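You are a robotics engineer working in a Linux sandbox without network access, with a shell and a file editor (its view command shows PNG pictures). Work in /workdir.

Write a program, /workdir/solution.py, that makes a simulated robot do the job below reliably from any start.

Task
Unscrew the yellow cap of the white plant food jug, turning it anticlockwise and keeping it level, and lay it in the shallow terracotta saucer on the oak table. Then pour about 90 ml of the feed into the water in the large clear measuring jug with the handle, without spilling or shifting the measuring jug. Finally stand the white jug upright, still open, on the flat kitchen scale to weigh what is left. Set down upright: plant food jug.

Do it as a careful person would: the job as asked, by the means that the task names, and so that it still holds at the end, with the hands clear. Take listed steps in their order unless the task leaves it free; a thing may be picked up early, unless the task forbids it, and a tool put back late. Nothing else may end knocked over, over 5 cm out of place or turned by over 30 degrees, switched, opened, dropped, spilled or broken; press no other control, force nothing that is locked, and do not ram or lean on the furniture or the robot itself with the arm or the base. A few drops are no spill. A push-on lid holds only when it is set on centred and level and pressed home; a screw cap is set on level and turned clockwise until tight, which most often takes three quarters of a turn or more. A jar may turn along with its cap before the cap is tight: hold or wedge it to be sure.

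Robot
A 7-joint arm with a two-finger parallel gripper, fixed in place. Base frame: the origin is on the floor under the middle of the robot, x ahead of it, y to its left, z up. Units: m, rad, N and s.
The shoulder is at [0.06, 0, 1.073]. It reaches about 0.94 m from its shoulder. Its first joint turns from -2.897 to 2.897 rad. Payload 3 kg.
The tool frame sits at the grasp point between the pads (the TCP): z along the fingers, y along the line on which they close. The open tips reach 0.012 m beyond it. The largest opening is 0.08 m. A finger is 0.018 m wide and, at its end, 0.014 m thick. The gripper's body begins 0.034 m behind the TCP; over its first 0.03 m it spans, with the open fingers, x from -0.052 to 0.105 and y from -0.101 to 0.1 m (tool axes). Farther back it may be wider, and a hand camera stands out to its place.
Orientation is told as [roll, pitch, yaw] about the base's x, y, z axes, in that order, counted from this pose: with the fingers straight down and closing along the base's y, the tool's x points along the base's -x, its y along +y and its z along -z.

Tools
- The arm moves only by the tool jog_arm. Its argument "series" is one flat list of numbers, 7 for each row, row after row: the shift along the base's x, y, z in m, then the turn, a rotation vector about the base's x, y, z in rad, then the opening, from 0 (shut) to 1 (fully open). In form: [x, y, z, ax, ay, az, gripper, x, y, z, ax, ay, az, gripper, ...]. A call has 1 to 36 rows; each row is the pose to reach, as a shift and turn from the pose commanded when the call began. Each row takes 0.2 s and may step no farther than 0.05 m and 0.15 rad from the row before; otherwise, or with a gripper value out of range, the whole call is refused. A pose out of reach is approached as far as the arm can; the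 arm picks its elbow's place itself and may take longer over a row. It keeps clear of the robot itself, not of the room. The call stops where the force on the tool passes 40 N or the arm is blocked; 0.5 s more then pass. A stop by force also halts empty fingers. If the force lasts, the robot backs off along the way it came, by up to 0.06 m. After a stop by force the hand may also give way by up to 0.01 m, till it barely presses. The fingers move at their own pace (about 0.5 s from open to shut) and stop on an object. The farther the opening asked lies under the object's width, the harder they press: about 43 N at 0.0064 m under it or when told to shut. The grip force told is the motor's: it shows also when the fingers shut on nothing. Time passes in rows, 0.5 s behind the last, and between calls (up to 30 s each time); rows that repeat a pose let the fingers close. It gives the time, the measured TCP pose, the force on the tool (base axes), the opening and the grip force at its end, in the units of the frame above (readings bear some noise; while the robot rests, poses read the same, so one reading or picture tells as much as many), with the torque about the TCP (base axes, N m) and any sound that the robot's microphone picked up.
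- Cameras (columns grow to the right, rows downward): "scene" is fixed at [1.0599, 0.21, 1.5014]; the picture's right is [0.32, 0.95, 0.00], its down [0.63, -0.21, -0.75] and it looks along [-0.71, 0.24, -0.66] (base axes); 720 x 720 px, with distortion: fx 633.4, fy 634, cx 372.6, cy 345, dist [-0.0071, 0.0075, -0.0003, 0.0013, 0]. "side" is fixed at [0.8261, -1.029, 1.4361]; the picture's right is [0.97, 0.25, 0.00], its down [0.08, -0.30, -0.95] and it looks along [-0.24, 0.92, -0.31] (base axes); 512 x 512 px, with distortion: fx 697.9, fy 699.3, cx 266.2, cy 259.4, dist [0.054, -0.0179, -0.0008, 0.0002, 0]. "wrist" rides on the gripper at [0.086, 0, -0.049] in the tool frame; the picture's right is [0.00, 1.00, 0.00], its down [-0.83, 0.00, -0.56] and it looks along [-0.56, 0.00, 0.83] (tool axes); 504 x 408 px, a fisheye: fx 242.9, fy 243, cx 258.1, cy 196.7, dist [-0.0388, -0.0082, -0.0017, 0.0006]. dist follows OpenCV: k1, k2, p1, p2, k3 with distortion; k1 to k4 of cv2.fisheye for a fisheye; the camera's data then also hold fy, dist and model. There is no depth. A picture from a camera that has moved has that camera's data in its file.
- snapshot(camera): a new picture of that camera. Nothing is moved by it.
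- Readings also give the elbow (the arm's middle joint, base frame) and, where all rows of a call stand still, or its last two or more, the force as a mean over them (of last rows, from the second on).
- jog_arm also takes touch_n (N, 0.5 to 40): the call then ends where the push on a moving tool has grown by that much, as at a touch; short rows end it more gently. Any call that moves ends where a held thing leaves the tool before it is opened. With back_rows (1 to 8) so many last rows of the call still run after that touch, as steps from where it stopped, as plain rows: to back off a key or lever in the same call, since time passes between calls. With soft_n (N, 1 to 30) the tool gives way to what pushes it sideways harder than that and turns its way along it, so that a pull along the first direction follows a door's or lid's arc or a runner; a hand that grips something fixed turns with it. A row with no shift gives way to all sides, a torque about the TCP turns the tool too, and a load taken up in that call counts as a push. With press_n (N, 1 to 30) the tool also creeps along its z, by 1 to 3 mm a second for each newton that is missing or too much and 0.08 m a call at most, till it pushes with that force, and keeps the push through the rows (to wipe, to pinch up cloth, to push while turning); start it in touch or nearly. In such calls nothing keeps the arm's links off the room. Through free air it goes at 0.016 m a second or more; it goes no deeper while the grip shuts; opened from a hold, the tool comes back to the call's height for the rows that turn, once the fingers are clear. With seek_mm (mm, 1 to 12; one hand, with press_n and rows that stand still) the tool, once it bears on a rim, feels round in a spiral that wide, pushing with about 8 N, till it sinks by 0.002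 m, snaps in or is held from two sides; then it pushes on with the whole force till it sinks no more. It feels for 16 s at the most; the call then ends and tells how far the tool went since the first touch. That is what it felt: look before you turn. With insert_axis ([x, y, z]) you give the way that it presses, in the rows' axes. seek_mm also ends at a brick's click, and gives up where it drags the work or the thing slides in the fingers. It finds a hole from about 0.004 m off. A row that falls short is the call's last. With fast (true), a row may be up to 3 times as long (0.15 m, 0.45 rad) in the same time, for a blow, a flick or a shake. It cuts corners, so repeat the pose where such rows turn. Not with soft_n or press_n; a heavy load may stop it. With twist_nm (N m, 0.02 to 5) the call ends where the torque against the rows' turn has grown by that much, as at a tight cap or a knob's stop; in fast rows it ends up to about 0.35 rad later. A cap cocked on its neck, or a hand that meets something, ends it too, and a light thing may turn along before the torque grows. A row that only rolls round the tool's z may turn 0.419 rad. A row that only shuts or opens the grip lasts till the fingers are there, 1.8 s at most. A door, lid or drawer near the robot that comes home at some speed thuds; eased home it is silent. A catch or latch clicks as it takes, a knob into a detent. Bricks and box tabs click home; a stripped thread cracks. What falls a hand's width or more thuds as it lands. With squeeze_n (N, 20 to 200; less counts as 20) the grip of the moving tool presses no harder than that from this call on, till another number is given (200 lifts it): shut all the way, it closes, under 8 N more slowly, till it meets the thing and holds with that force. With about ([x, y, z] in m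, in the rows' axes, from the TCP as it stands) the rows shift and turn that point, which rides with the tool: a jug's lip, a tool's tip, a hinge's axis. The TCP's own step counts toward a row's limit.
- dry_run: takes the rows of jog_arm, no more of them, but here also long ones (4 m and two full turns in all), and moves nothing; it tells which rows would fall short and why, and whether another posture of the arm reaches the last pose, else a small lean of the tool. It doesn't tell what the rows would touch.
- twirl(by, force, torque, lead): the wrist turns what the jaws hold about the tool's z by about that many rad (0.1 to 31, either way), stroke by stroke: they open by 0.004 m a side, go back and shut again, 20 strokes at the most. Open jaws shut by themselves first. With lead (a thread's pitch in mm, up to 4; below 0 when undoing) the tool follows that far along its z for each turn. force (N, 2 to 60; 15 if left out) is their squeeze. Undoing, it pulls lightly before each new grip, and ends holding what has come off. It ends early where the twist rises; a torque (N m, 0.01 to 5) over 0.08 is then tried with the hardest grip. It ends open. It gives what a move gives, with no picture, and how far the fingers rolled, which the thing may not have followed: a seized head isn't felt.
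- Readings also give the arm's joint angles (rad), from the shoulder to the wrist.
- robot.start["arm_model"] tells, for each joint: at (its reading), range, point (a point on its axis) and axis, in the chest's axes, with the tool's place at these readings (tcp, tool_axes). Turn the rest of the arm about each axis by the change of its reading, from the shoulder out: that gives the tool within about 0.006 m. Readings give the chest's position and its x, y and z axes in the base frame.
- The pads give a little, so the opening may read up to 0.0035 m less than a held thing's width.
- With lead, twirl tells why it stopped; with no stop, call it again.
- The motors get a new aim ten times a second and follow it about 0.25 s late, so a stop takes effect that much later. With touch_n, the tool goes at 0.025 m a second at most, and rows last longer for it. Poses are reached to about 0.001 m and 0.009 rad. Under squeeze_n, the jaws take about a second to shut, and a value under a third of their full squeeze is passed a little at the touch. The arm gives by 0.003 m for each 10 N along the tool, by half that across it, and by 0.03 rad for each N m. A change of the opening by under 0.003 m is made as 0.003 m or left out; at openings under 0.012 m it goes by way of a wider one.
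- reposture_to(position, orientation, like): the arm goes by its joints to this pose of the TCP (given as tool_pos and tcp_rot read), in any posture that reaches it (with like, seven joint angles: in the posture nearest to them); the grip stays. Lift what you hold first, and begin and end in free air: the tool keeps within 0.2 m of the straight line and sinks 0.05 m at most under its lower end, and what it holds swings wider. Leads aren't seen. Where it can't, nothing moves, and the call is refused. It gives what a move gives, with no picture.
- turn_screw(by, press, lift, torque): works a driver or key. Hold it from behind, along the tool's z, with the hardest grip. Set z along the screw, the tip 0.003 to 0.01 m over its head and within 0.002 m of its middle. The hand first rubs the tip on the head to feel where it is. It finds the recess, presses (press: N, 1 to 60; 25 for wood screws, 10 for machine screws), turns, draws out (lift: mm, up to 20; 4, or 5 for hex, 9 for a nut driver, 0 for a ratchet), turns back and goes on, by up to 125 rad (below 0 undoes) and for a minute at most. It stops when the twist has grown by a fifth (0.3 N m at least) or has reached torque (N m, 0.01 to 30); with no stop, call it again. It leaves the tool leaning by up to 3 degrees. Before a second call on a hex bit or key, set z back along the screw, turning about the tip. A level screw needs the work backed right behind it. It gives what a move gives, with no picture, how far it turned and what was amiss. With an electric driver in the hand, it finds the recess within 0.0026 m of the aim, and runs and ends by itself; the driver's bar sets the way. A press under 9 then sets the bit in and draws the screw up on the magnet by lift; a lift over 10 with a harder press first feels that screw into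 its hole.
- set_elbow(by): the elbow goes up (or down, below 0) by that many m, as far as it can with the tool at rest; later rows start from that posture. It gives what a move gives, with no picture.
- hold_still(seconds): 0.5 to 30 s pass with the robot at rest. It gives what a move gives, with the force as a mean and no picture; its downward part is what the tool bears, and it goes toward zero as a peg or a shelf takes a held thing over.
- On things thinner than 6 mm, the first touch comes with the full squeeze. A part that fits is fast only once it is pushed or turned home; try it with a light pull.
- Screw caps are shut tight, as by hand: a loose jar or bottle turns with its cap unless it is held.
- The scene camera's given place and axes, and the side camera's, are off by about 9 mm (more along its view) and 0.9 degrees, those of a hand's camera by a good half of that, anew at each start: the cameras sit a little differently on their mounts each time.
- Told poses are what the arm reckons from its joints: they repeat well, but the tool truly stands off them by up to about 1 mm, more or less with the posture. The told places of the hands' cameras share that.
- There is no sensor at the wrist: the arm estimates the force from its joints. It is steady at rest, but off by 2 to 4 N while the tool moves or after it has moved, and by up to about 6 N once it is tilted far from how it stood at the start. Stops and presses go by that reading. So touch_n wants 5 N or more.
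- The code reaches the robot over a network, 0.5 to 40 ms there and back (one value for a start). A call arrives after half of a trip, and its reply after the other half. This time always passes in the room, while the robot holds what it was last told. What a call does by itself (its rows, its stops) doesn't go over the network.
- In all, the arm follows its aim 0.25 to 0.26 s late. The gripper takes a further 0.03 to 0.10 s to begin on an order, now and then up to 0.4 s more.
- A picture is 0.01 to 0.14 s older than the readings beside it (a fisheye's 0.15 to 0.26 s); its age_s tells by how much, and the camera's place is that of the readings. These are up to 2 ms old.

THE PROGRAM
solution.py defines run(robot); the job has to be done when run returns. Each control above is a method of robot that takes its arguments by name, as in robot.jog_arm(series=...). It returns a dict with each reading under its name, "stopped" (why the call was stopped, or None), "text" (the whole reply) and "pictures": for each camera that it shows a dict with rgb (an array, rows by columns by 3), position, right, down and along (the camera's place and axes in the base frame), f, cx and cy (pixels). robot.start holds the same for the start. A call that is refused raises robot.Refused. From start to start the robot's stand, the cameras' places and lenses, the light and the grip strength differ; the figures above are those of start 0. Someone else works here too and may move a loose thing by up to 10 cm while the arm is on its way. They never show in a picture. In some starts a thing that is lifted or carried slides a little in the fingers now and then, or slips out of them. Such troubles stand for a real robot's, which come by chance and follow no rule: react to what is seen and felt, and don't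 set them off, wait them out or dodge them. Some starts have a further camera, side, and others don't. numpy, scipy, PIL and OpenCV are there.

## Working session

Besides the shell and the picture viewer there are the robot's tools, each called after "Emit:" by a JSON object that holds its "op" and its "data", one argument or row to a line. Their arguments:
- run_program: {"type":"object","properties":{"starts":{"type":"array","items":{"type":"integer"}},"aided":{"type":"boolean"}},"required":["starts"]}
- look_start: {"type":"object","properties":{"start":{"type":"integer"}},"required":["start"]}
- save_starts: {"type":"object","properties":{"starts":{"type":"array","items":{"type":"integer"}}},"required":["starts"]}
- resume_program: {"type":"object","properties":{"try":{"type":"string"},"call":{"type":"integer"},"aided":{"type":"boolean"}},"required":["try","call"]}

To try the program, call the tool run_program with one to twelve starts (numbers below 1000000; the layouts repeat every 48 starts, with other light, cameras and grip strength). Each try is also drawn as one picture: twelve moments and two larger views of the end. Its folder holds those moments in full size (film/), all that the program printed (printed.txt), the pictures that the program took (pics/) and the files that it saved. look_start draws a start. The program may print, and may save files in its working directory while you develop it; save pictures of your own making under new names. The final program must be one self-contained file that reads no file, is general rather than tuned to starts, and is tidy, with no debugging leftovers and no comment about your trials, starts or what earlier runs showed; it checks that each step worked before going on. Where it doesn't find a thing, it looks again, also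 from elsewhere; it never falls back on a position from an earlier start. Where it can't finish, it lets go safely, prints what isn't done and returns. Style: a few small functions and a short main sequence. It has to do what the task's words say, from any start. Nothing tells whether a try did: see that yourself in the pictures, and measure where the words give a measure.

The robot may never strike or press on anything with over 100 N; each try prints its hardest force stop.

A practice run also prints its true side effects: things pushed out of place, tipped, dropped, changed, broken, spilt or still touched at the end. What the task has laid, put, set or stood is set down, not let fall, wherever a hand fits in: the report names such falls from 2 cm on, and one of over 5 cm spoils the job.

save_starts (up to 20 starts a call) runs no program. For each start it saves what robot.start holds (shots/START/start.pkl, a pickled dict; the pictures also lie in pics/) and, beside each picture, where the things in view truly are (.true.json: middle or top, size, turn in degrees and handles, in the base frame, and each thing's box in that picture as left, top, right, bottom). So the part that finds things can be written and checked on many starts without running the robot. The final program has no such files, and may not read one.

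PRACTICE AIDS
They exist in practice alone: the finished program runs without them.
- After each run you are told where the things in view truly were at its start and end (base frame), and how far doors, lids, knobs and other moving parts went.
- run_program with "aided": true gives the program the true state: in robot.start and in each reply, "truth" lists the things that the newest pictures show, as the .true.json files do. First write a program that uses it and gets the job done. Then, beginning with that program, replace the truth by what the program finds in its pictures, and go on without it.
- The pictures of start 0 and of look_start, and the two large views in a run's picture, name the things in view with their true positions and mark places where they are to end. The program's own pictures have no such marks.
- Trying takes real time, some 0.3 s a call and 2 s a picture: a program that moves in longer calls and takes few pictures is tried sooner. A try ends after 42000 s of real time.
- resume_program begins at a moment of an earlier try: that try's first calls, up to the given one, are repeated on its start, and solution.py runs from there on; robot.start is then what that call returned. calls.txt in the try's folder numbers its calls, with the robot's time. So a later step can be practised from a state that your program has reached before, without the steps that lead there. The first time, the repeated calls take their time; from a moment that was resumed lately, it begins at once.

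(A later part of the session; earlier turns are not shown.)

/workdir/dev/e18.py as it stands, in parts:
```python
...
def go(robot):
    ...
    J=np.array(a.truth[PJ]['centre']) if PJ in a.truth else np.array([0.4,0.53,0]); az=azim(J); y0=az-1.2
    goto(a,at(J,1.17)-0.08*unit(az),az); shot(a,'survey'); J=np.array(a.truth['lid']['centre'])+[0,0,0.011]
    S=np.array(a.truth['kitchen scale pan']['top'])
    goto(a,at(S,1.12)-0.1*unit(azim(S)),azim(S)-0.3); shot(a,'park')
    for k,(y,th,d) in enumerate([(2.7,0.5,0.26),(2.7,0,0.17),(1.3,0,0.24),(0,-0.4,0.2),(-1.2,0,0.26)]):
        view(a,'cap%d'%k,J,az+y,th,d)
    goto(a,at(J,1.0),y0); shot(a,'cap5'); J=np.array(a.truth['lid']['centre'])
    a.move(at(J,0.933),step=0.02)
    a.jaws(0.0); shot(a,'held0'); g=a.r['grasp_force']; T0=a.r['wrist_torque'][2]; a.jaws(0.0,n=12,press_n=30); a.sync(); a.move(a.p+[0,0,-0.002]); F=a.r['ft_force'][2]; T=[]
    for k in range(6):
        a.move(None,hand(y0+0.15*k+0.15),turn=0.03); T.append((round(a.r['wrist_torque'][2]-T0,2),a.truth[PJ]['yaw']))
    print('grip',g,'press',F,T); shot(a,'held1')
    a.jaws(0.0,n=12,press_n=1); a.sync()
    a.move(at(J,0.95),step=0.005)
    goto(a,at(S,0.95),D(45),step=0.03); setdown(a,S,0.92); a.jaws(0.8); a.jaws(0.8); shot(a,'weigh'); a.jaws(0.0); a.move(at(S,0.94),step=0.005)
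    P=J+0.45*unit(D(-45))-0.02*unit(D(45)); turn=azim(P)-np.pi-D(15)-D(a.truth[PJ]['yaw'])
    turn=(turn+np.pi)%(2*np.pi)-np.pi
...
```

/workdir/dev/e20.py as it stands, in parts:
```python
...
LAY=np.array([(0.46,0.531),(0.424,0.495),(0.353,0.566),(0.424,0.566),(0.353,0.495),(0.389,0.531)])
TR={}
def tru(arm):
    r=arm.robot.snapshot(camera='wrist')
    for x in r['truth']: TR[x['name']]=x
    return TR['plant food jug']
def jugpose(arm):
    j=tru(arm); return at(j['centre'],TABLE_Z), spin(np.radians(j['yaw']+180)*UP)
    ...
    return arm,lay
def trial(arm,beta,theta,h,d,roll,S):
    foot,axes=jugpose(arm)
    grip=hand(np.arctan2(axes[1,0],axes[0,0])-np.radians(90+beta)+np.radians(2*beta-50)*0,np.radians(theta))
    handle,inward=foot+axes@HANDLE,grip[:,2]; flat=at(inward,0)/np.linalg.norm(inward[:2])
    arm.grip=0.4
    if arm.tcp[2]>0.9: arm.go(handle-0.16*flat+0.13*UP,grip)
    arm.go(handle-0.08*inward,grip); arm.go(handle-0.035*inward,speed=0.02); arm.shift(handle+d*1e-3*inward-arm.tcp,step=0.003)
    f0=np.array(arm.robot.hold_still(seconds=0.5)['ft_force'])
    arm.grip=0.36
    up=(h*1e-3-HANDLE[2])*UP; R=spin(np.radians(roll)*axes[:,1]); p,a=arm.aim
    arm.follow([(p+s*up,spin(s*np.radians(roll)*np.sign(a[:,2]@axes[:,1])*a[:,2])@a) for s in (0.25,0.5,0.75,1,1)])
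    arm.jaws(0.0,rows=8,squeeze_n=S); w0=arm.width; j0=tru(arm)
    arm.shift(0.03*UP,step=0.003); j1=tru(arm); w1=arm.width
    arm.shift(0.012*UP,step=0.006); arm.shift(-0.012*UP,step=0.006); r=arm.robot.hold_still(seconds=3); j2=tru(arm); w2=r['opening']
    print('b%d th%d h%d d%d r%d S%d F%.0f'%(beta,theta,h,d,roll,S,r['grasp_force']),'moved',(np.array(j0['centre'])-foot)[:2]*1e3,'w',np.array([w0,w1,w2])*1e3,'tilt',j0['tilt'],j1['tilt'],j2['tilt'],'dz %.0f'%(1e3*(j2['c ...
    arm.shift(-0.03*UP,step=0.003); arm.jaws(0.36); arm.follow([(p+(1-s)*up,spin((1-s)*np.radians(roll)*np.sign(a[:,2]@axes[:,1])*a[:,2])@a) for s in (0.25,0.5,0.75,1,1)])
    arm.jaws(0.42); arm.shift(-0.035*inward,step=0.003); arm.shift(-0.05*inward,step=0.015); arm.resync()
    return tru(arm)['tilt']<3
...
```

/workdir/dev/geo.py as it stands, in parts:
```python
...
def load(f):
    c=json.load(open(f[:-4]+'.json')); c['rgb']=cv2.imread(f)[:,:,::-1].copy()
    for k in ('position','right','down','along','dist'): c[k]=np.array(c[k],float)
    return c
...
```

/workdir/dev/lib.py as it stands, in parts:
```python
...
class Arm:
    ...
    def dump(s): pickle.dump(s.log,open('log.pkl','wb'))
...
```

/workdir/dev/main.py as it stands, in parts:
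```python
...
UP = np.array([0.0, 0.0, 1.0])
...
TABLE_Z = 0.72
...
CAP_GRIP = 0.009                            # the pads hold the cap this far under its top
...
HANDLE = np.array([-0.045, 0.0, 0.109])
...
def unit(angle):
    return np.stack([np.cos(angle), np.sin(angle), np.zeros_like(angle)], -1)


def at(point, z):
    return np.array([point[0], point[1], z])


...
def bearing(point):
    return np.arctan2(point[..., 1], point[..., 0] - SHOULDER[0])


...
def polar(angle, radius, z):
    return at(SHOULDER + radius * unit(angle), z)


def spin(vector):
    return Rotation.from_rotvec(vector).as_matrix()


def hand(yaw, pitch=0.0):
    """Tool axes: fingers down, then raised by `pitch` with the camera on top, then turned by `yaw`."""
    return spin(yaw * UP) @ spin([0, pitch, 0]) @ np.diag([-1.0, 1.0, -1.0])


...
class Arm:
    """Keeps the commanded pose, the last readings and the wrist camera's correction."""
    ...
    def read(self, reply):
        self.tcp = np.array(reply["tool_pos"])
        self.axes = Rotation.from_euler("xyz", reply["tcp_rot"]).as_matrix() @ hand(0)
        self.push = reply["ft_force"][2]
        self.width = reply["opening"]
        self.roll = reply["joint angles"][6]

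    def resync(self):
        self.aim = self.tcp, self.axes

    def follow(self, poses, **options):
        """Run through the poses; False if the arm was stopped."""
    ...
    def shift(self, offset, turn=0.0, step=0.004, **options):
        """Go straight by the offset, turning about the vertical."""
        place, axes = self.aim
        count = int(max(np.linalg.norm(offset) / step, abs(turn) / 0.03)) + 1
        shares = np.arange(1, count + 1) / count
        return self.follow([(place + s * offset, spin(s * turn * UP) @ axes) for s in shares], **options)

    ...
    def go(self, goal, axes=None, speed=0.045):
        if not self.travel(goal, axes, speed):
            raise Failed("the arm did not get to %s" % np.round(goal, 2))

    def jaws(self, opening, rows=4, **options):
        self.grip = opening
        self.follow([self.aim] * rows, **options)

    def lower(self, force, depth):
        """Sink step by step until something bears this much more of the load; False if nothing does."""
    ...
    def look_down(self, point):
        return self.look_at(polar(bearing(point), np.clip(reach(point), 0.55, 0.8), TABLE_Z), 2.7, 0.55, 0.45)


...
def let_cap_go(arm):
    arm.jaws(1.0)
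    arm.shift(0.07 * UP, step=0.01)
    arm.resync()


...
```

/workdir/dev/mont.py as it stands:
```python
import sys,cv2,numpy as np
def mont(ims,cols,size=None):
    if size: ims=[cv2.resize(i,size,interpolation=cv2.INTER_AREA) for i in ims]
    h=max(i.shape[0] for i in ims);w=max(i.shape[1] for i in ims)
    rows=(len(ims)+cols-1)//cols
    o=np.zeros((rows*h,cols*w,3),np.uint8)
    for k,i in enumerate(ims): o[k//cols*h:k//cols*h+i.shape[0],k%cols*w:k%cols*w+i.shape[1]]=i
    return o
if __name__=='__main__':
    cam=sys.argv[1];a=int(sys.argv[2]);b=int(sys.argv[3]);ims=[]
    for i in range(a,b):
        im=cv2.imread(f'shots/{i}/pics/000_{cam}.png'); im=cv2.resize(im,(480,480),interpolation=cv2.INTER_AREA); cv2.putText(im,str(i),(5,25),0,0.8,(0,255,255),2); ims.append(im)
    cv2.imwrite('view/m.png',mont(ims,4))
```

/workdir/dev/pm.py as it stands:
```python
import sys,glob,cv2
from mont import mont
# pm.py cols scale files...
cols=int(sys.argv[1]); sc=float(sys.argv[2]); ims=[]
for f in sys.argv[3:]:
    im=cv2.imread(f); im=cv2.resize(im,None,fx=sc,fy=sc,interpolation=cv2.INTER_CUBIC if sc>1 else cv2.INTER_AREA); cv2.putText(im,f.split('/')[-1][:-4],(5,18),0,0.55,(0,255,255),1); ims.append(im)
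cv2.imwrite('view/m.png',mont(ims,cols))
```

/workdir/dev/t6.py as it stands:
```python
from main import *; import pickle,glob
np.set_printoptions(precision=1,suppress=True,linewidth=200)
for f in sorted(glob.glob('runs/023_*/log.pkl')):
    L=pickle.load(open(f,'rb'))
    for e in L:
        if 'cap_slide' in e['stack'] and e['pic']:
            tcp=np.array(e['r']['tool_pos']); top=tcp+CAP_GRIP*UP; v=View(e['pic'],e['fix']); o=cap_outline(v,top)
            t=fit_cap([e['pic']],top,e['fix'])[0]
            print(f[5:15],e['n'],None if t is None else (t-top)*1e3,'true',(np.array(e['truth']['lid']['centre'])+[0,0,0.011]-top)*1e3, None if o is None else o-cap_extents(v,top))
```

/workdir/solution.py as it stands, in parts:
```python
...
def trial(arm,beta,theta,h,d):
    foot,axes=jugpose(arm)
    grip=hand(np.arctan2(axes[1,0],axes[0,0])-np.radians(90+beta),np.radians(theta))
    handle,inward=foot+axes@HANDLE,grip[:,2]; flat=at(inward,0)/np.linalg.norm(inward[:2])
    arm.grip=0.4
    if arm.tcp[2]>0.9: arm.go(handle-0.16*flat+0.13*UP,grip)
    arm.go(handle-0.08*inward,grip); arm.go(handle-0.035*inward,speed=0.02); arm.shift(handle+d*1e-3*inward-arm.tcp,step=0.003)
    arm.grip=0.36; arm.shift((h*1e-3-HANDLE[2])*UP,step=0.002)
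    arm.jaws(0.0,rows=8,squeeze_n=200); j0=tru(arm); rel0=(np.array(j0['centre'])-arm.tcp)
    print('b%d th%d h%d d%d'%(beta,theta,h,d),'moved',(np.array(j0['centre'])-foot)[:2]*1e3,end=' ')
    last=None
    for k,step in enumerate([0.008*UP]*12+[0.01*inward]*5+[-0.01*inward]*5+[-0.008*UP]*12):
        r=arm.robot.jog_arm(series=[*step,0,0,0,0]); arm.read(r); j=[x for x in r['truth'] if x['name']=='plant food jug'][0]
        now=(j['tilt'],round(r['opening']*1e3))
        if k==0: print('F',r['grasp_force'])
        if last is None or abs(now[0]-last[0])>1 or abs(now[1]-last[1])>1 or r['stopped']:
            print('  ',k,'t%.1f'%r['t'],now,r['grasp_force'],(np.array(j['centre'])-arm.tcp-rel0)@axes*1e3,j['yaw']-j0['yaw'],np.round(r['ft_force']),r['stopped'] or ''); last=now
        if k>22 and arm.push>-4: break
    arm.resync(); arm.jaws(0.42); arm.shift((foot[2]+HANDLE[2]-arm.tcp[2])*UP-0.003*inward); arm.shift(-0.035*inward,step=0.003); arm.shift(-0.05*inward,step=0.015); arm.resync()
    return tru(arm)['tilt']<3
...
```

```bash
cd /workdir; for i in 8 9 10 11 12; do echo "== e$i"; head -c 900 dev/e$i.py; done; python3 -c "import mujoco" ; python3 - <<'E'
import cv2,pickle,numpy as np
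L=pickle.load(open('runs/023_start0/log.pkl','rb'))
ims=[cv2.imread('runs/024_start4/pics/000_wrist.png')]+[np.asarray(e['pic']['rgb'])[:,:,::-1] for e in L if e['n'] in (135,)]
ims=[cv2.resize(im[230:400,40:470],None,fx=3,fy=3,interpolation=cv2.INTER_CUBIC) for im in ims]
s=cv2.imread('start0/pics/000_scene.png'); s=cv2.resize(s[20:220,270:485],None,fx=3,fy=3,interpolation=cv2.INTER_CUBIC)
t=cv2.imread('start0/pics/000_side.png'); print(t.shape); t=cv2.resize(t[100:300,100:315],None,fx=3,fy=3,interpolation=cv2.INTER_CUBIC)
cv2.imwrite('view/m.png',np.vstack(ims+[np.hstack([s,t])]))
E
```

```text
== e8
def run(robot):
    a=Arm(robot)
    J=np.array(a.truth[PJ]['centre'])
    a.move(at(J,1.1),hand(D(-45)))
    for th,dz,dep in ((60,0,0),(45,0,0.003),(80,0,0.003),(60,0.015,0.003)):
        t=a.truth[PJ]; H=np.array(t['handles'][0])+[0,0,dz]; yh=D(t['yaw'])
        R=hand(yh,D(th)); H=H+dep*R[:,2]; a.grip=0.6
        a.move(H-0.08*R[:,2]+[0,0,0.1],R); a.move(H-0.08*R[:,2]); a.snap('wrist'); print('==',th,dz,dep,a.r['joint angles'])
        a.move(H,step=0.01); a.snap('wrist'); sh(a,'at')
        a.jaws(0.0); sh(a,'shut'); a.snap('side')
        for k in range(2):
            a.move(a.p+[0,0,0.012],step=0.004); sh(a,'lift'); st(a,PJ)
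        a.note(robot.hold_still(seconds=5)); st(a,PJ);a.snap('wrist'); a.snap('side')
        a.move(H,step=0.004); a.jaws(0.6); st(a,PJ)
        a.move(H-0.08*R[:,2],step=0.02)
    a.dump()
== e9
def run(robot):
    a=Arm(robot)
    J=np.array(a.truth[PJ]['centre'])
    a.move(at(J,1.1),hand(D(100))); a.move(at(J,1.1),hand(D(225)))
    R=hand(D(225),D(110)); 
    a.move(at(J-0.14*unit(D(45)),1.0),hand(D(225),D(80)))
    a.move(at(J-0.14*unit(D(45)),0.83),R); a.snap('wrist'); sh(a,'v1')
    a.move(at(J-0.08*unit(D(45))+0.03*unit(D(-45)),0.80),R); a.snap('wrist'); sh(a,'v2'); print(a.r['joint angles'])
    a.move(at(J-0.16*unit(D(45)),0.80),R); a.snap('wrist')
    a.move(at(J-0.14*unit(D(45)),1.05),hand(D(225),D(80)))
    a.move(at(J,1.05),hand(D(225)));a.move(at(J,1.0))
    a.move(at(J,0.933),step=0.02); a.jaws(0.0); a.move(at(J,0.95),step=0.005); sh(a,'lift')
    S=np.array(a.truth['kitchen scale pan']['top'])
    a.move(at(S,0.95),step=0.03); a.move(at(S,0.915),step=0.005); sh(a,'set'); a.jaws(1.0); a.sync(); a.move(at(S,1.02),step=0.02); a.move(None,hand(D(150))); a.move(at(S-0== e10
def setdown(a,P,z):
    a.move(at(P,z+0.008),step=0.01); a.move(at(P,z-0.0045),step=0.002); sh(a,'set')
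def run(robot):
    a=Arm(robot)
    J=np.array(a.truth[PJ]['centre']); y0=azim(J)-1.2
    a.move(at(J,1.08),hand(y0)); a.snap('wrist'); J=np.array(a.truth['lid']['centre'])
    a.move(at(J,1.0)); J=np.array(a.truth['lid']['centre'])
    a.move(at(J,0.933),step=0.02)
    a.jaws(0.0); a.jaws(0.0,n=12,press_n=30); a.move(a.p+[0,0,-0.0015]); sh(a,'pressed')
    a.move(None,hand(y0+0.9),turn=0.03); sh(a,'turned'); st(a,'lid',PJ)
    a.jaws(0.0,n=12,press_n=1); sh(a,'eased'); a.sync()
    a.move(at(J,0.95),step=0.005); sh(a,'lift'); st(a,'lid',PJ)
    S=np.array(a.truth['kitchen scale pan']['top'])
    a.move(at(S,0.95),hand(D(45)),step=0.03); setdown(a,S,0.92); a.jaws(0.8); a.snap('wrist'); a.snap('scene'); a.sync(); a.jaws(0.0); a.move(at(S,0.94),step=0.005)
    P=J+0.45*unit(D(-45))-0.02== e11
def run(robot):
    a=Arm(robot); a.grip=0.45
    t=a.truth[PJ]; print(t); C=np.array(t['centre']); f=D(t['yaw'])+np.pi
    a.move(None,hand(azim(a.p)))
    a.move(at(C,1.1)-0.1*unit(f+np.pi/2),hand(azim(C)-np.pi/2,D(45)))
    beta,th=D(15),D(80)
    H=np.array(t['handles'][0])-0.001*unit(f); R=hand(f+np.pi/2-beta+np.pi,th)
    a.move(H-0.12*R[:,2]+[0,0,0.1],R); a.move(H-0.12*R[:,2]); a.snap('wrist'); print(a.r['joint angles'])
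    a.move(H-0.06*R[:,2],step=0.02); a.snap('wrist'); sh(a,'pre')
    a.move(H,step=0.005,touch_n=8); a.snap('wrist'); sh(a,'at'); print(H); st(a,PJ)
    a.jaws(0.0); sh(a,'shut'); a.snap('wrist'); a.snap('side'); st(a,PJ)
    for k in range(4):
        a.move(a.p+[0,0,0.012],step=0.004); sh(a,'lift'); st(a,PJ)
    a.note(robot.hold_still(seconds=10)); st(a,PJ);a.snap('wrist'); a.snap('side')
    a.dump()
== e12
def run(robot):
    a=Arm(robot); a.grip=0.38
    t=a.truth[PJ]; C=np.array(t['centre']); f=D(t['yaw'])+np.pi
    a.move(None,hand(azim(a.p)))
    a.move(at(C,1.1)-0.1*unit(f+np.pi/2),hand(azim(C)-np.pi/2,D(45)))
    first=True
    for beta,th,dz,off in [(15,80,0,0),(25,80,0,0),(35,80,0,0),(25,70,0,0),(25,70,0.006,0),(25,80,0.008,0),(25,88,0.004,0),(15,70,0.004,0),(15,62,0.004,0),(5,70,0.004,0),(35,70,0.004,0)]:
        t=a.truth[PJ]; C=np.array(t['centre']); f=D(t['yaw'])+np.pi
        H=np.array(t['handles'][0])-0.001*unit(f)+[0,0,dz]; R=hand(f+np.pi/2-D(beta)+np.pi,D(th))
        if first: a.move(H-0.12*R[:,2]+[0,0,0.1],R); first=False
        a.move(H-0.07*R[:,2],R); a.move(H-0.027*R[:,2],step=0.02)
        for d in np.arange(-0.024,0.0091,0.003):
            a.move(H+d*R[:,2]); t=a.truth[PJ]
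            if np.linalg.norm(np.array(t['centre'])-C)>0.0012 or t['tilt']>0: break
        (512, 512, 3)
```

View /workdir/view/m.png

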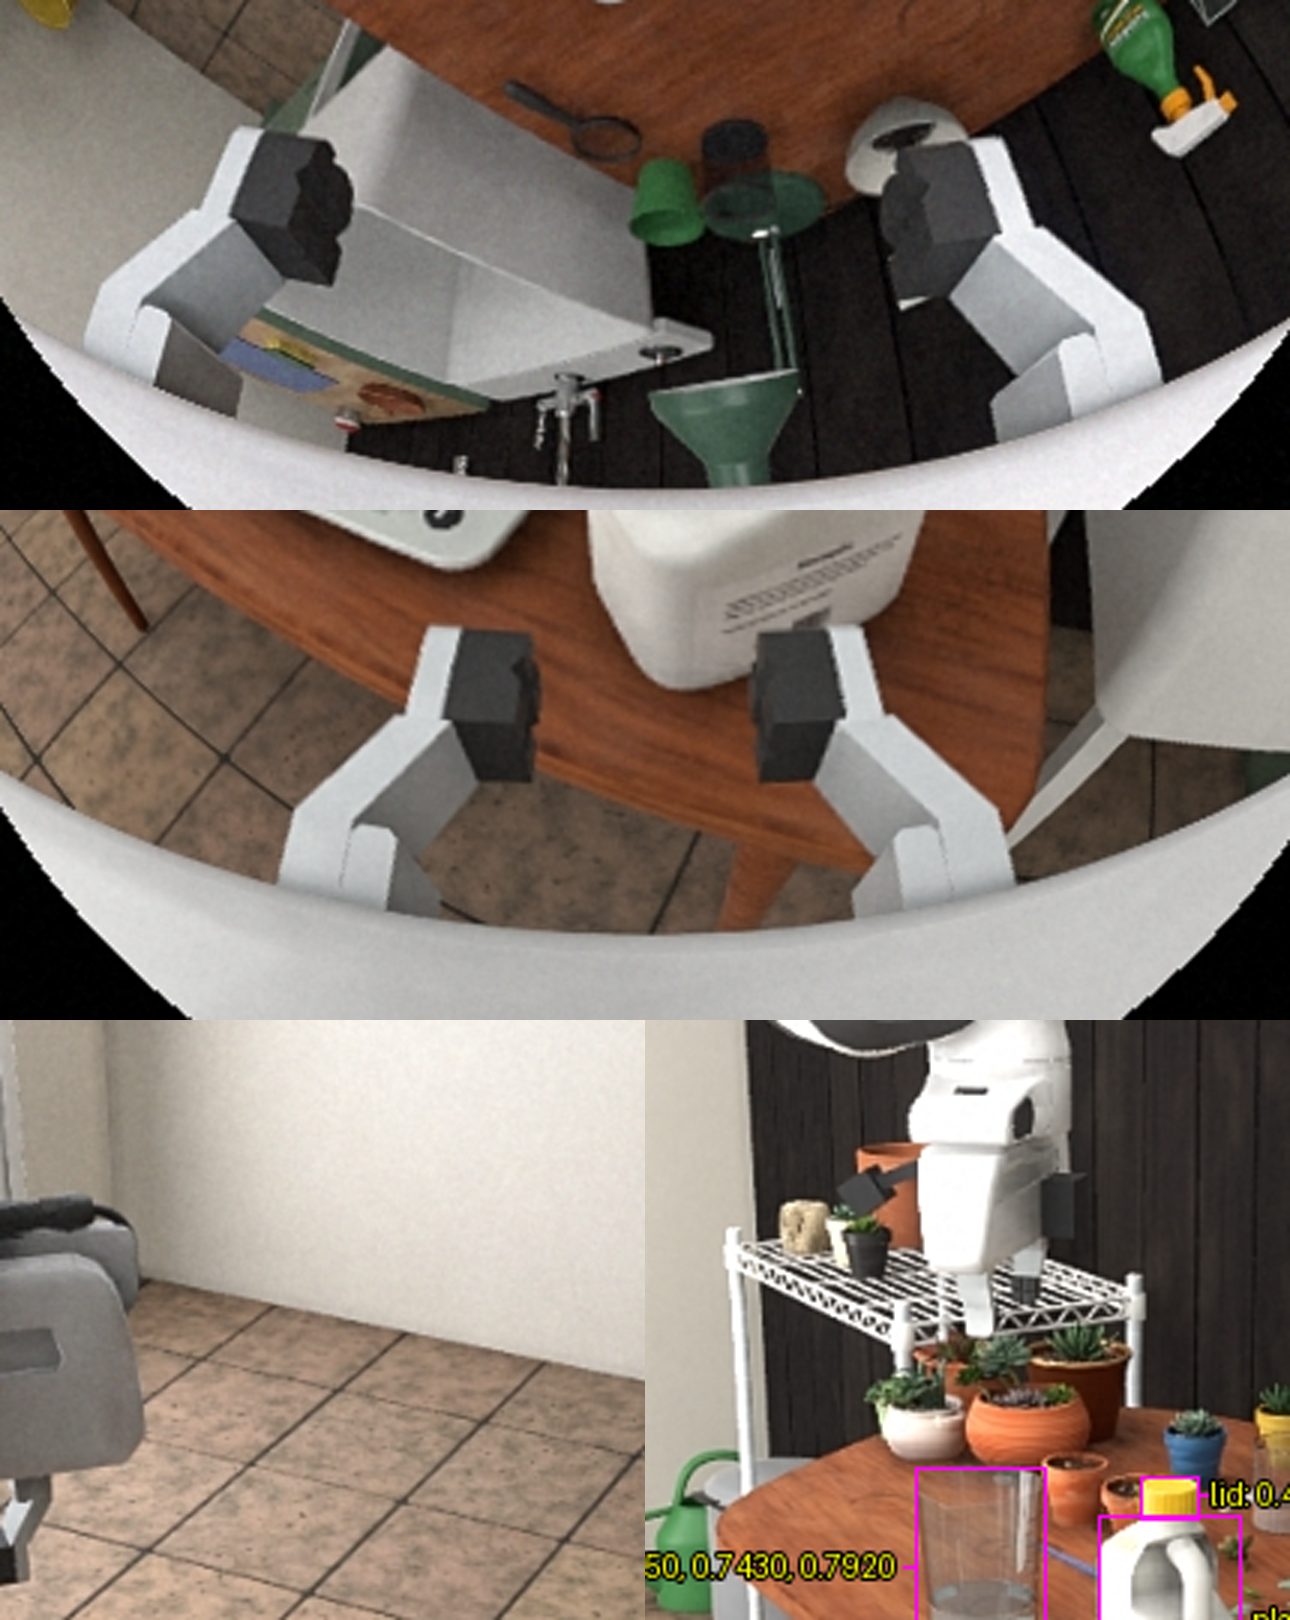

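```bash
cd /workdir; python3 -c "import mujoco" 2>&1 | tail -1; python3 - <<'E'
s=open('dev/e20.py').read()
s=s[:s.index('def trial')]+'''
def trial(arm,theta,h,d):
    j=tru(arm); foot,axes=at(j['centre'],j['centre'][2]-0.0935), spin(np.radians(j['yaw']+180)*UP)
    grip=hand(np.radians(j['yaw']),np.radians(theta))
    handle,inward=foot+axes@HANDLE+(h*1e-3-HANDLE[2])*UP,grip[:,2]
    arm.grip=0.55
    if arm.tcp[2]>0.95: arm.go(handle-0.10*inward+0.15*UP,grip)
    arm.go(handle-0.05*inward,grip); arm.go(handle,speed=0.02)
    for dd in np.arange(2,d+1,2):
        arm.shift(handle+dd*1e-3*inward-arm.aim[0]); m=(np.array(tru(arm)['centre'])-j['centre'])@axes
        if np.abs(m).max()>0.0014: break
    arm.jaws(0.0,rows=8,squeeze_n=200); j0=tru(arm); rel0=(np.array(j0['centre'])-arm.tcp)
    print('th%d h%d d%d'%(theta,h,dd),m*1e3,'shut w %.1f'%(arm.width*1e3),'moved',(np.array(j0['centre'])-j['centre'])@axes*1e3,j0['tilt'],'q7 %.2f'%arm.roll)
    arm.shift(0.025*UP,step=0.003); j1=tru(arm); arm.robot.hold_still(seconds=3); j2=tru(arm)
    print('    lifted tilt',j1['tilt'],j2['tilt'],'w %.1f'%(arm.width*1e3),(np.array(j2['centre'])-arm.tcp-rel0)@axes*1e3)
    arm.shift(-0.025*UP,step=0.003); arm.jaws(0.55); arm.shift(-0.03*inward,step=0.005); arm.shift(-0.04*inward,step=0.015); arm.resync()
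    return tru(arm)['tilt']<3
def run(robot):
    arm=Arm(robot); 
    if not any(x['name']=='plant food jug' for x in robot.start['truth']): arm.look_down(polar(0.95,0.65,TABLE_Z))
    J=np.array(tru(arm)['centre']); lay=int(np.argmin(np.linalg.norm(LAY-J[:2],axis=1)))
    arm.go(at(J,1.12)+0.1*unit(np.radians(-45)),hand(np.radians(-45),0.5))
    for t in {0:[(89,109,30),(80,109,30),(70,109,30),(60,109,30)],1:[(89,114,30),(89,104,30),(80,114,30),(70,115,30)]}[lay]:
        if not trial(arm,*t): print('tilted'); return
'''
open('dev/e23.py','w').write(s)
E
cat dev/main.py dev/e23.py > solution.py
```

```text
(no output)
```

Emit:
{"op": "run_program", "data": {
  "starts": [0,7],
  "aided": true
}}

```text
start 0: the program ran to its end; ended at 67 s after 71 calls; force stops 0; side effects: plant food is still touched; picture: runs/028_start0/film.png
truly, at the start (base frame, m): plant food jug middle [0.46, 0.531, 0.845], turned -45.0 degrees; measuring jug middle [0.235, 0.743, 0.792], turned 85.0 degrees; kitchen scale pan top [0.663, 0.38, 0.738], turned -45.0 degrees; lid middle [0.46, 0.531, 0.931], turned -45.0 degrees
truly, at the end (base frame, m): plant food jug middle [0.496, 0.464, 0.849], turned -46.0 degrees; measuring jug middle [0.235, 0.743, 0.792], turned 85.0 degrees; kitchen scale pan top [0.663, 0.38, 0.738], turned -45.0 degrees; lid middle [0.487, 0.471, 0.935], turned -46.0 degrees; right work glove middle [0.475, 0.546, 0.747], turned -38.0 degrees; left work glove middle [0.441, 0.52, 0.728], turned -45.0 degrees; kitchen scale middle [0.651, 0.368, 0.729], turned -45.0 degrees; wooden dibber middle [0.542, 0.638, 0.726], turned -45.0 degrees; kitchen scale tare button middle [0.629, 0.268, 0.739], slid to -0.0 (shut 0.0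, open 0.002); plant saucer middle [0.594, 0.735, 0.734], turned -45.0 degrees; teaspoon middle [0.509, 0.806, 0.727], turned 40.0 degrees; leaf cutting middle [0.46, 0.833, 0.723], turned 52.0 degrees; leaf cutting middle [0.409, 0.834, 0.723], turned -28.0 degrees; leaf cutting middle [0.508, 0.863, 0.723], turned -98.0 degrees
truly, parts that move: kitchen scale tare button slides from 0 (shut) to 2 (open) mm: -0 at the start, -0 to -0 on the way, -0 at the end
th89 h109 d22 [ 2.1 -0.7 -1. ] shut w 1.0 moved [1.4 0.  0. ] 1 q7 0.71
    lifted tilt 3 3 w 0.0 [-0.5 -0.4 -0.8]
th80 h109 d18 [ 0.  0. -2.] shut w 13.4 moved [ 0.  0. -3.] 0 q7 0.72
    lifted tilt 12 13 w 1.2 [-4.7 -0.3 -4. ]
tilted

start 7: the program ran to its end; ended at 60 s after 61 calls; force stops 0; side effects: none; picture: runs/028_start7/film.png
truly, at the start (base frame, m): plant food jug middle [0.424, 0.495, 0.845], turned -45.0 degrees; measuring jug middle [0.199, 0.708, 0.792], turned 85.0 degrees; kitchen scale pan top [0.628, 0.345, 0.738], turned -45.0 degrees; lid middle [0.424, 0.496, 0.931], turned -45.0 degrees
truly, at the end (base frame, m): plant food jug middle [0.476, 0.44, 0.833], turned -48.0 degrees; measuring jug middle [0.199, 0.708, 0.792], turned 85.0 degrees; kitchen scale pan top [0.628, 0.345, 0.738], turned -45.0 degrees; lid middle [0.486, 0.428, 0.917], turned -48.0 degrees; right work glove middle [0.444, 0.511, 0.746], turned -41.0 degrees; kitchen scale middle [0.615, 0.332, 0.729], turned -45.0 degrees; left work glove middle [0.407, 0.485, 0.727], turned -45.0 degrees; wooden dibber middle [0.506, 0.602, 0.726], turned -45.0 degrees; kitchen scale tare button middle [0.593, 0.233, 0.739], slid to -0.0 (shut 0.0, open 0.002); plant saucer middle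 [0.559, 0.7, 0.734], turned -45.0 degrees; teaspoon middle [0.474, 0.771, 0.727], turned 40.0 degrees; leaf cutting middle [0.425, 0.798, 0.723], turned 52.0 degrees; leaf cutting middle [0.374, 0.798, 0.723], turned -28.0 degrees; leaf cutting middle [0.473, 0.828, 0.723], turned -98.0 degrees
truly, parts that move: kitchen scale tare button slides from 0 (shut) to 2 (open) mm: -0 at the start, -0 to -0 on the way, -0 at the end
th89 h114 d20 [ 1.4 -1.4  0. ] shut w 14.6 moved [1.4 0.  0. ] 1 q7 0.57
    lifted tilt 13 13 w 7.8 [-6.1  0.4 -1.7]
th89 h104 d10 [-1.4 -0.   0. ] shut w 22.4 moved [-0.7 -0.7  0. ] 0 q7 0.57
    lifted tilt 18 18 w 21.6 [ -8.9  -0.1 -10.9]
tilted
```

```bash
cd /workdir; ls runs/028_start0/pics | grep png | tr '\n' ' '; tail -12 runs/028_start0/calls.txt | tr '\n' ';'; PYTHONPATH=$PYTHONPATH:dev python3 dev/pm.py 4 0.8 $(ls runs/028_start0/pics/*wrist.png | sed -n '3p;13,18p') $(ls runs/028_start0/pics/*wrist.png | tail -3) $(ls runs/028_start7/pics/*wrist.png | tail -2)
```

```text
000_scene.png 000_side.png 000_wrist.png 001_wrist.png 003_wrist.png 009_wrist.png 012_wrist.png 014_wrist.png 016_wrist.png 018_wrist.png 020_wrist.png 022_wrist.png 024_wrist.png 027_wrist.png 029_wrist.png 031_wrist.png 033_wrist.png 036_wrist.png 038_wrist.png 045_wrist.png 046_wrist.png 051_wrist.png 053_wrist.png 055_wrist.png 057_wrist.png 059_wrist.png 061_wrist.png 064_wrist.png 066_wrist.png 068_wrist.png 070_wrist.png 073_wrist.png 075_wrist.png 082_wrist.png 60 49.4 s snapshot;61 51.7 s jog_arm;62 51.7 s snapshot;63 54.0 s jog_arm;64 54.0 s snapshot;65 57.5 s hold_still;66 57.5 s snapshot;67 59.9 s jog_arm;68 64.5 s jog_arm;69 66.2 s jog_arm;70 67.3 s jog_arm;71 67.3 s snapshot;
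```

View /workdir/view/m.png

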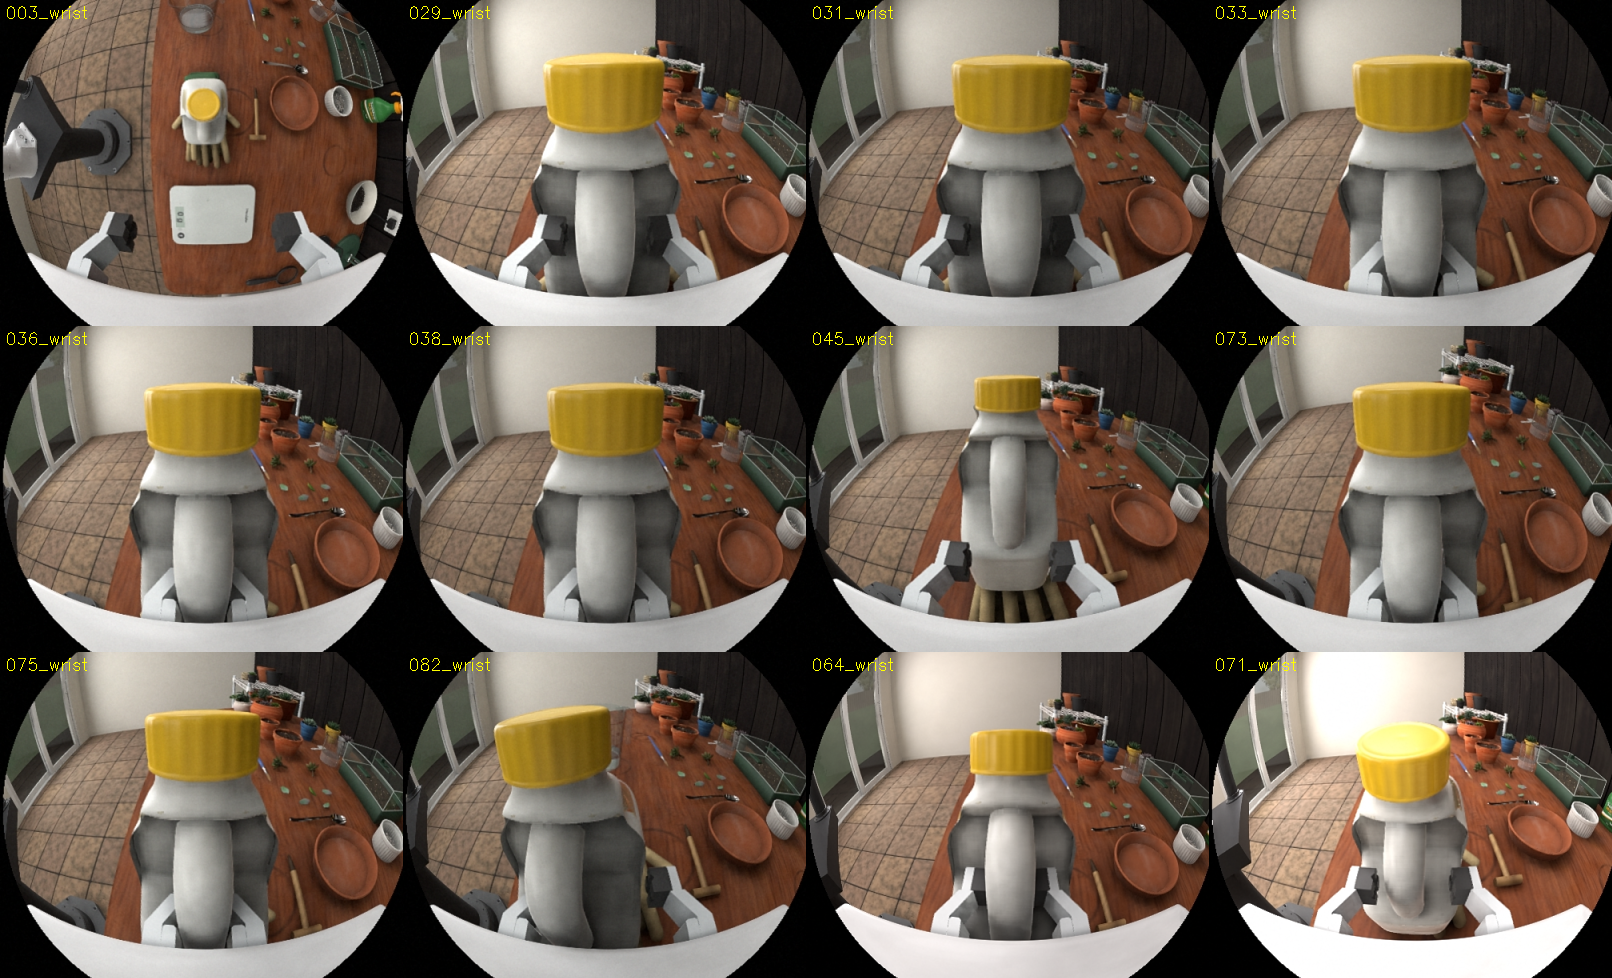

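```bash
cd /workdir; cat > dev/e21.py <<'E'

np.set_printoptions(precision=1, suppress=True, linewidth=200)
def run(robot):
    arm=Arm(robot); arm.grip=0.0
    def rep(tag):
        r=robot.hold_still(seconds=0.5); t={x['name']:x for x in robot.snapshot(camera='wrist')['truth']}
        d=(np.array(t['lid']['centre'])-r['tool_pos'])@arm.axes*1e3
        print(tag,'t%.0f'%r['t'],np.round(r['ft_force'],0),np.round(r['wrist_torque'],1),'w',r['opening'],'F',r['grasp_force'],d,t['lid']['tilt'],t['lid']['yaw'])
        return abs(d[1]+(r['opening']-0.047)*500)>2.5 and r['opening']>0.055
    arm.aim=(arm.tcp-0.001*UP,arm.axes)
    arm.jaws(0.85); 
    if rep('open'): return
    arm.jaws(0.85,rows=8,press_n=30); arm.resync(); arm.shift(-0.002*UP); rep('press')
    for k in range(4):
        arm.shift(-0.004*arm.axes[:,1],step=0.002)
        if rep('draw'): return
    for s in (1,1,-1,-1,-1):
        arm.shift(0.005*s*arm.axes[:,0],step=0.002)
        if rep('shear'): return
    for k in range(2):
        r=robot.jog_arm(series=np.ravel([[*(-0.02*arm.axes[:,1]),0,0,0,0.85]]*2).tolist(),fast=True)
        if rep('quick'): return
E
cat dev/main.py dev/e21.py > solution.py
```

```text
(no output)
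```

Emit:
{"op": "resume_program", "data": {
  "try": "024_start4",
  "call": 21,
  "aided": true
}}

```text
start 4: the program ran to its end; ended at 61 s after 31 calls; force stops 0; side effects: plant food is still touched; picture: runs/029_start4/film.png
truly, at the start (base frame, m): plant food jug middle [0.353, 0.495, 0.845], turned -45.0 degrees; measuring jug middle [0.128, 0.708, 0.792], turned 85.0 degrees; kitchen scale pan top [0.557, 0.345, 0.738], turned -45.0 degrees; lid middle [0.353, 0.496, 0.931], turned -45.0 degrees
truly, at the end (base frame, m): plant food jug middle [0.655, 0.153, 0.813], turned -175.0 degrees; measuring jug middle [0.128, 0.708, 0.792], turned 85.0 degrees; kitchen scale pan top [0.557, 0.345, 0.738], turned -45.0 degrees; lid middle [0.655, 0.153, 0.899], turned -175.0 degrees; kitchen scale tare button middle [0.522, 0.233, 0.739], slid to -0.0 (shut 0.0, open 0.002); kitchen scale middle [0.544, 0.333, 0.729], turned -45.0 degrees; magnifying glass middle [0.87, 0.297, 0.729], turned 47.0 degrees; plastic plant pot middle [0.986, 0.407, 0.762], turned -45.0 degrees; wire mesh tool pot middle [0.912, 0.488, 0.769], turned -45.0 degrees
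truly, parts that move: kitchen scale tare button slides from 0 (shut) to 2 (open) mm: -0 at the start, -0 to -0 on the way, -0 at the end
open t40 [ 2.  3. -1.] [-0.1  0.   0.1] w 0.0675 F 0.2 [ -0.9 -10.3   2. ] 0 -178.0
press t44 [-7.  2. 33.] [-0.8  0.8 -0. ] w 0.0684 F 1.7 [ -0.6 -10.7   2.2] 0 -178.0
draw t46 [-2.  6. 32.] [-0.8  0.8 -0. ] w 0.0675 F 0.0 [ -0.9 -10.7   1.4] 1 -178.0
draw t48 [ 1.  6. 32.] [-0.7  1.  -0. ] w 0.0675 F 0.1 [-1.2 -9.9  1.7] 2 -178.0
draw t50 [ 4.  5. 32.] [-0.7  1.1  0. ] w 0.0675 F 0.1 [ -1.7 -10.2   0.6] 3 -178.0
draw t52 [ 4.  4. 33.] [-0.7  1.1  0. ] w 0.0675 F 0.0 [-0.9 -9.7 -0.2] 4 -178.0
shear t54 [ 5.  2. 33.] [-0.9  0.8  0. ] w 0.0675 F 0.0 [-1.1 -9.7  0.1] 4 -178.0
shear t57 [ 9.  3. 31.] [-0.8  0.7  0.1] w 0.0672 F 0.1 [-0.6 -9.5  0.3] 4 -177.0
shear t59 [ 4.  2. 31.] [-0.9  0.6  0.1] w 0.0675 F 0.0 [-1.4 -9.6  0.1] 4 -178.0
shear t61 [2. 3. 6.] [ 0.1 -0.1  0.1] w 0.0681 F 1.4 [ -2.8   5.2 -12.4] 0 -175.0
```

```bash
cd /workdir; python3 - <<'E'
s=open('dev/e20.py').read()
s=s[:s.index('def jugpose')]+'''
import pickle
LOG=[]
def st(r,name='plant food jug'): return [x for x in r['truth'] if x['name']==name][0]
def grab(arm,rel):
    tru(arm); top=np.array(TR['lid']['centre'])+0.011*UP; arm.grip=1.0
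    arm.go(top+0.06*UP,hand(bearing(top)+rel)); arm.shift(-(0.06+CAP_GRIP)*UP,step=0.008); arm.jaws(0.0,squeeze_n=200)
def twist(arm,turn):
    arm.jaws(0.0,rows=12,press_n=30); arm.resync(); arm.shift(-0.0015*UP); arm.shift(0*UP,turn=turn); arm.jaws(0.0,rows=12,press_n=1); arm.resync()
def thread(arm):
    grab(arm,-1.95); print('q7',arm.roll); twist(arm,0.9); arm.shift(0.002*UP); z0=arm.tcp[2]
    for k in range(15):
        p,a=arm.aim; arm.follow([(p+s*0.00015*UP,spin(s*0.3*UP)@a) for s in (1/3,2/3,1)]); j=tru(arm)
        print('%.1f q7 %.2f fz %.1f dz %.1f'%(1.2+0.3*k,arm.roll,arm.push,1e3*(arm.tcp[2]-z0)),j['yaw'],TR['lid']['yaw'],TR['lid']['centre'][2],j['centre'][2])
    arm.shift(0.01*UP); j=tru(arm); print(arm.push,j['centre'][2],TR['lid']['centre'][2])
def releases(arm):
    for k in range(4):
        grab(arm,-0.5+0.13*k); twist(arm,0.9 if k==0 else 0.3); arm.jaws(0.75); tru(arm)
        off=((np.array(TR['lid']['centre'])-arm.tcp)@arm.axes)[1]; arm.shift(0.006*UP); print('rel %.0f %.0f;'%(off*1e3,arm.push),end=' ')
        if arm.push<-7: print('CLINGS'); return False
        let_cap_go(arm)
    print(); arm.shift(0.06*UP,step=0.02); return True
def cage(arm,theta=90,h=109):
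    j=tru(arm); foot,axes=at(j['centre'],j['centre'][2]-0.0935), spin(np.radians(j['yaw']+180)*UP)
    grip=hand(np.radians(j['yaw']),np.radians(theta))
    handle,inward=foot+axes@HANDLE+(h*1e-3-HANDLE[2])*UP,grip[:,2]
    arm.grip=0.5
    if arm.tcp[2]>0.95: arm.go(at(handle-0.10*inward,1.08),hand(np.radians(j['yaw']),0.6)); arm.go(handle-0.09*inward+0.08*UP,grip)
    arm.go(handle-0.04*inward,grip); arm.shift(handle+0.022*inward-arm.tcp,step=0.005)
    arm.jaws(0.0,rows=6,squeeze_n=200); j0=tru(arm)
    print('cage th%d h%d w %.1f'%(theta,h,arm.width*1e3),(np.array(j0['centre'])-j['centre'])@axes*1e3,j0['tilt'])
    return j0,(np.array(j0['centre'])-arm.tcp)@arm.axes
def watch(arm,goal,axes,n,rel0,tag,last=[None]):
    p,a=arm.aim; rv=Rotation.from_matrix(axes@a.T).as_rotvec()
    for s in np.arange(1,n+1)/n:
        q,b=p+s*(goal-p),spin(s*rv)@a; o,c=arm.aim; d=Rotation.from_matrix(b@c.T).as_rotvec()
        r=arm.robot.jog_arm(series=[*(q-o)/2,*d/2,0,*(q-o),*d,0]); arm.read(r); arm.aim=q,b; j=st(r)
        rel=((np.array(j['centre'])-arm.tcp)@arm.axes-rel0)*1e3; now=np.r_[j['tilt'],rel,arm.width*1e3]
        if last[0] is None or np.abs(now-last[0]).max()>2.5 or r['stopped']:
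            print('  ',tag,'t%.0f'%r['t'],'hand %.0f'%np.degrees(np.arcsin(-arm.axes[2,2])),now,r['stopped'] or ''); last[0]=now
        if tag=='tilt': LOG.append((arm.robot.snapshot(camera='wrist')['pictures']['wrist'],j,{k:v for k,v in r.items() if k not in('pictures','truth')}))
        if r['stopped']: arm.resync(); return
def put(arm):
    arm.lower(14,0.03); arm.resync(); j=tru(arm); arm.jaws(0.5); inward=at(arm.axes[:,2],0); arm.shift(-0.01*inward); m=(np.array(tru(arm)['centre'])-j['centre'])*1e3
    print('put',j['tilt'],m,'CLINGS' if np.abs(m).max()>4 else '')
    if np.abs(m).max()>4: return False
    arm.shift(-0.06*inward,step=0.012); arm.resync(); return True
def run(robot):
    arm=Arm(robot)
    if not any(x['name']=='lid' for x in robot.start['truth']): arm.look_down(polar(0.95,0.65,TABLE_Z))
    J=np.array(tru(arm)['centre']); lay=int(np.argmin(np.linalg.norm(LAY-J[:2],axis=1)))
    if lay==0: return thread(arm)
    if lay!=3 and not releases(arm): return
    j0,rel0=cage(arm); place=at(J,TABLE_Z)+0.45*unit(np.radians(-45))-0.02*unit(np.radians(45))
    watch(arm,arm.aim[0]+0.04*UP,arm.aim[1],4,rel0,'lift')
    g=hand(bearing(place)+np.pi+0.0,np.pi/2); t=place+(HANDLE[2])*UP-0.023*g[:,2]
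    arm.go(at(t,arm.tcp[2]),g,speed=0.025); watch(arm,t+0.008*UP,g,4,rel0,'down')
    for th,h in ((90,109),(94,109),(90,112),(90,106)):
        if not put(arm): return
        j0,rel0=cage(arm,th,h); p,a=arm.aim
        watch(arm,p+0.1*UP,a,7,rel0,'lift')
        if lay==3:
            watch(arm,p+0.2*UP,spin(np.radians(60)*np.cross(UP,a[:,2]))@a,12,rel0,'tilt'); watch(arm,p+0.1*UP,a,4,rel0,'back'); pickle.dump(LOG,open('tilt.pkl','wb'))
        watch(arm,p+0.008*UP,a,4,rel0,'down')
    put(arm)
'''
open('dev/e24.py','w').write(s)
E
cat dev/main.py dev/e24.py > solution.py; python3 -c "import solution"
```

```text
(no output)
```

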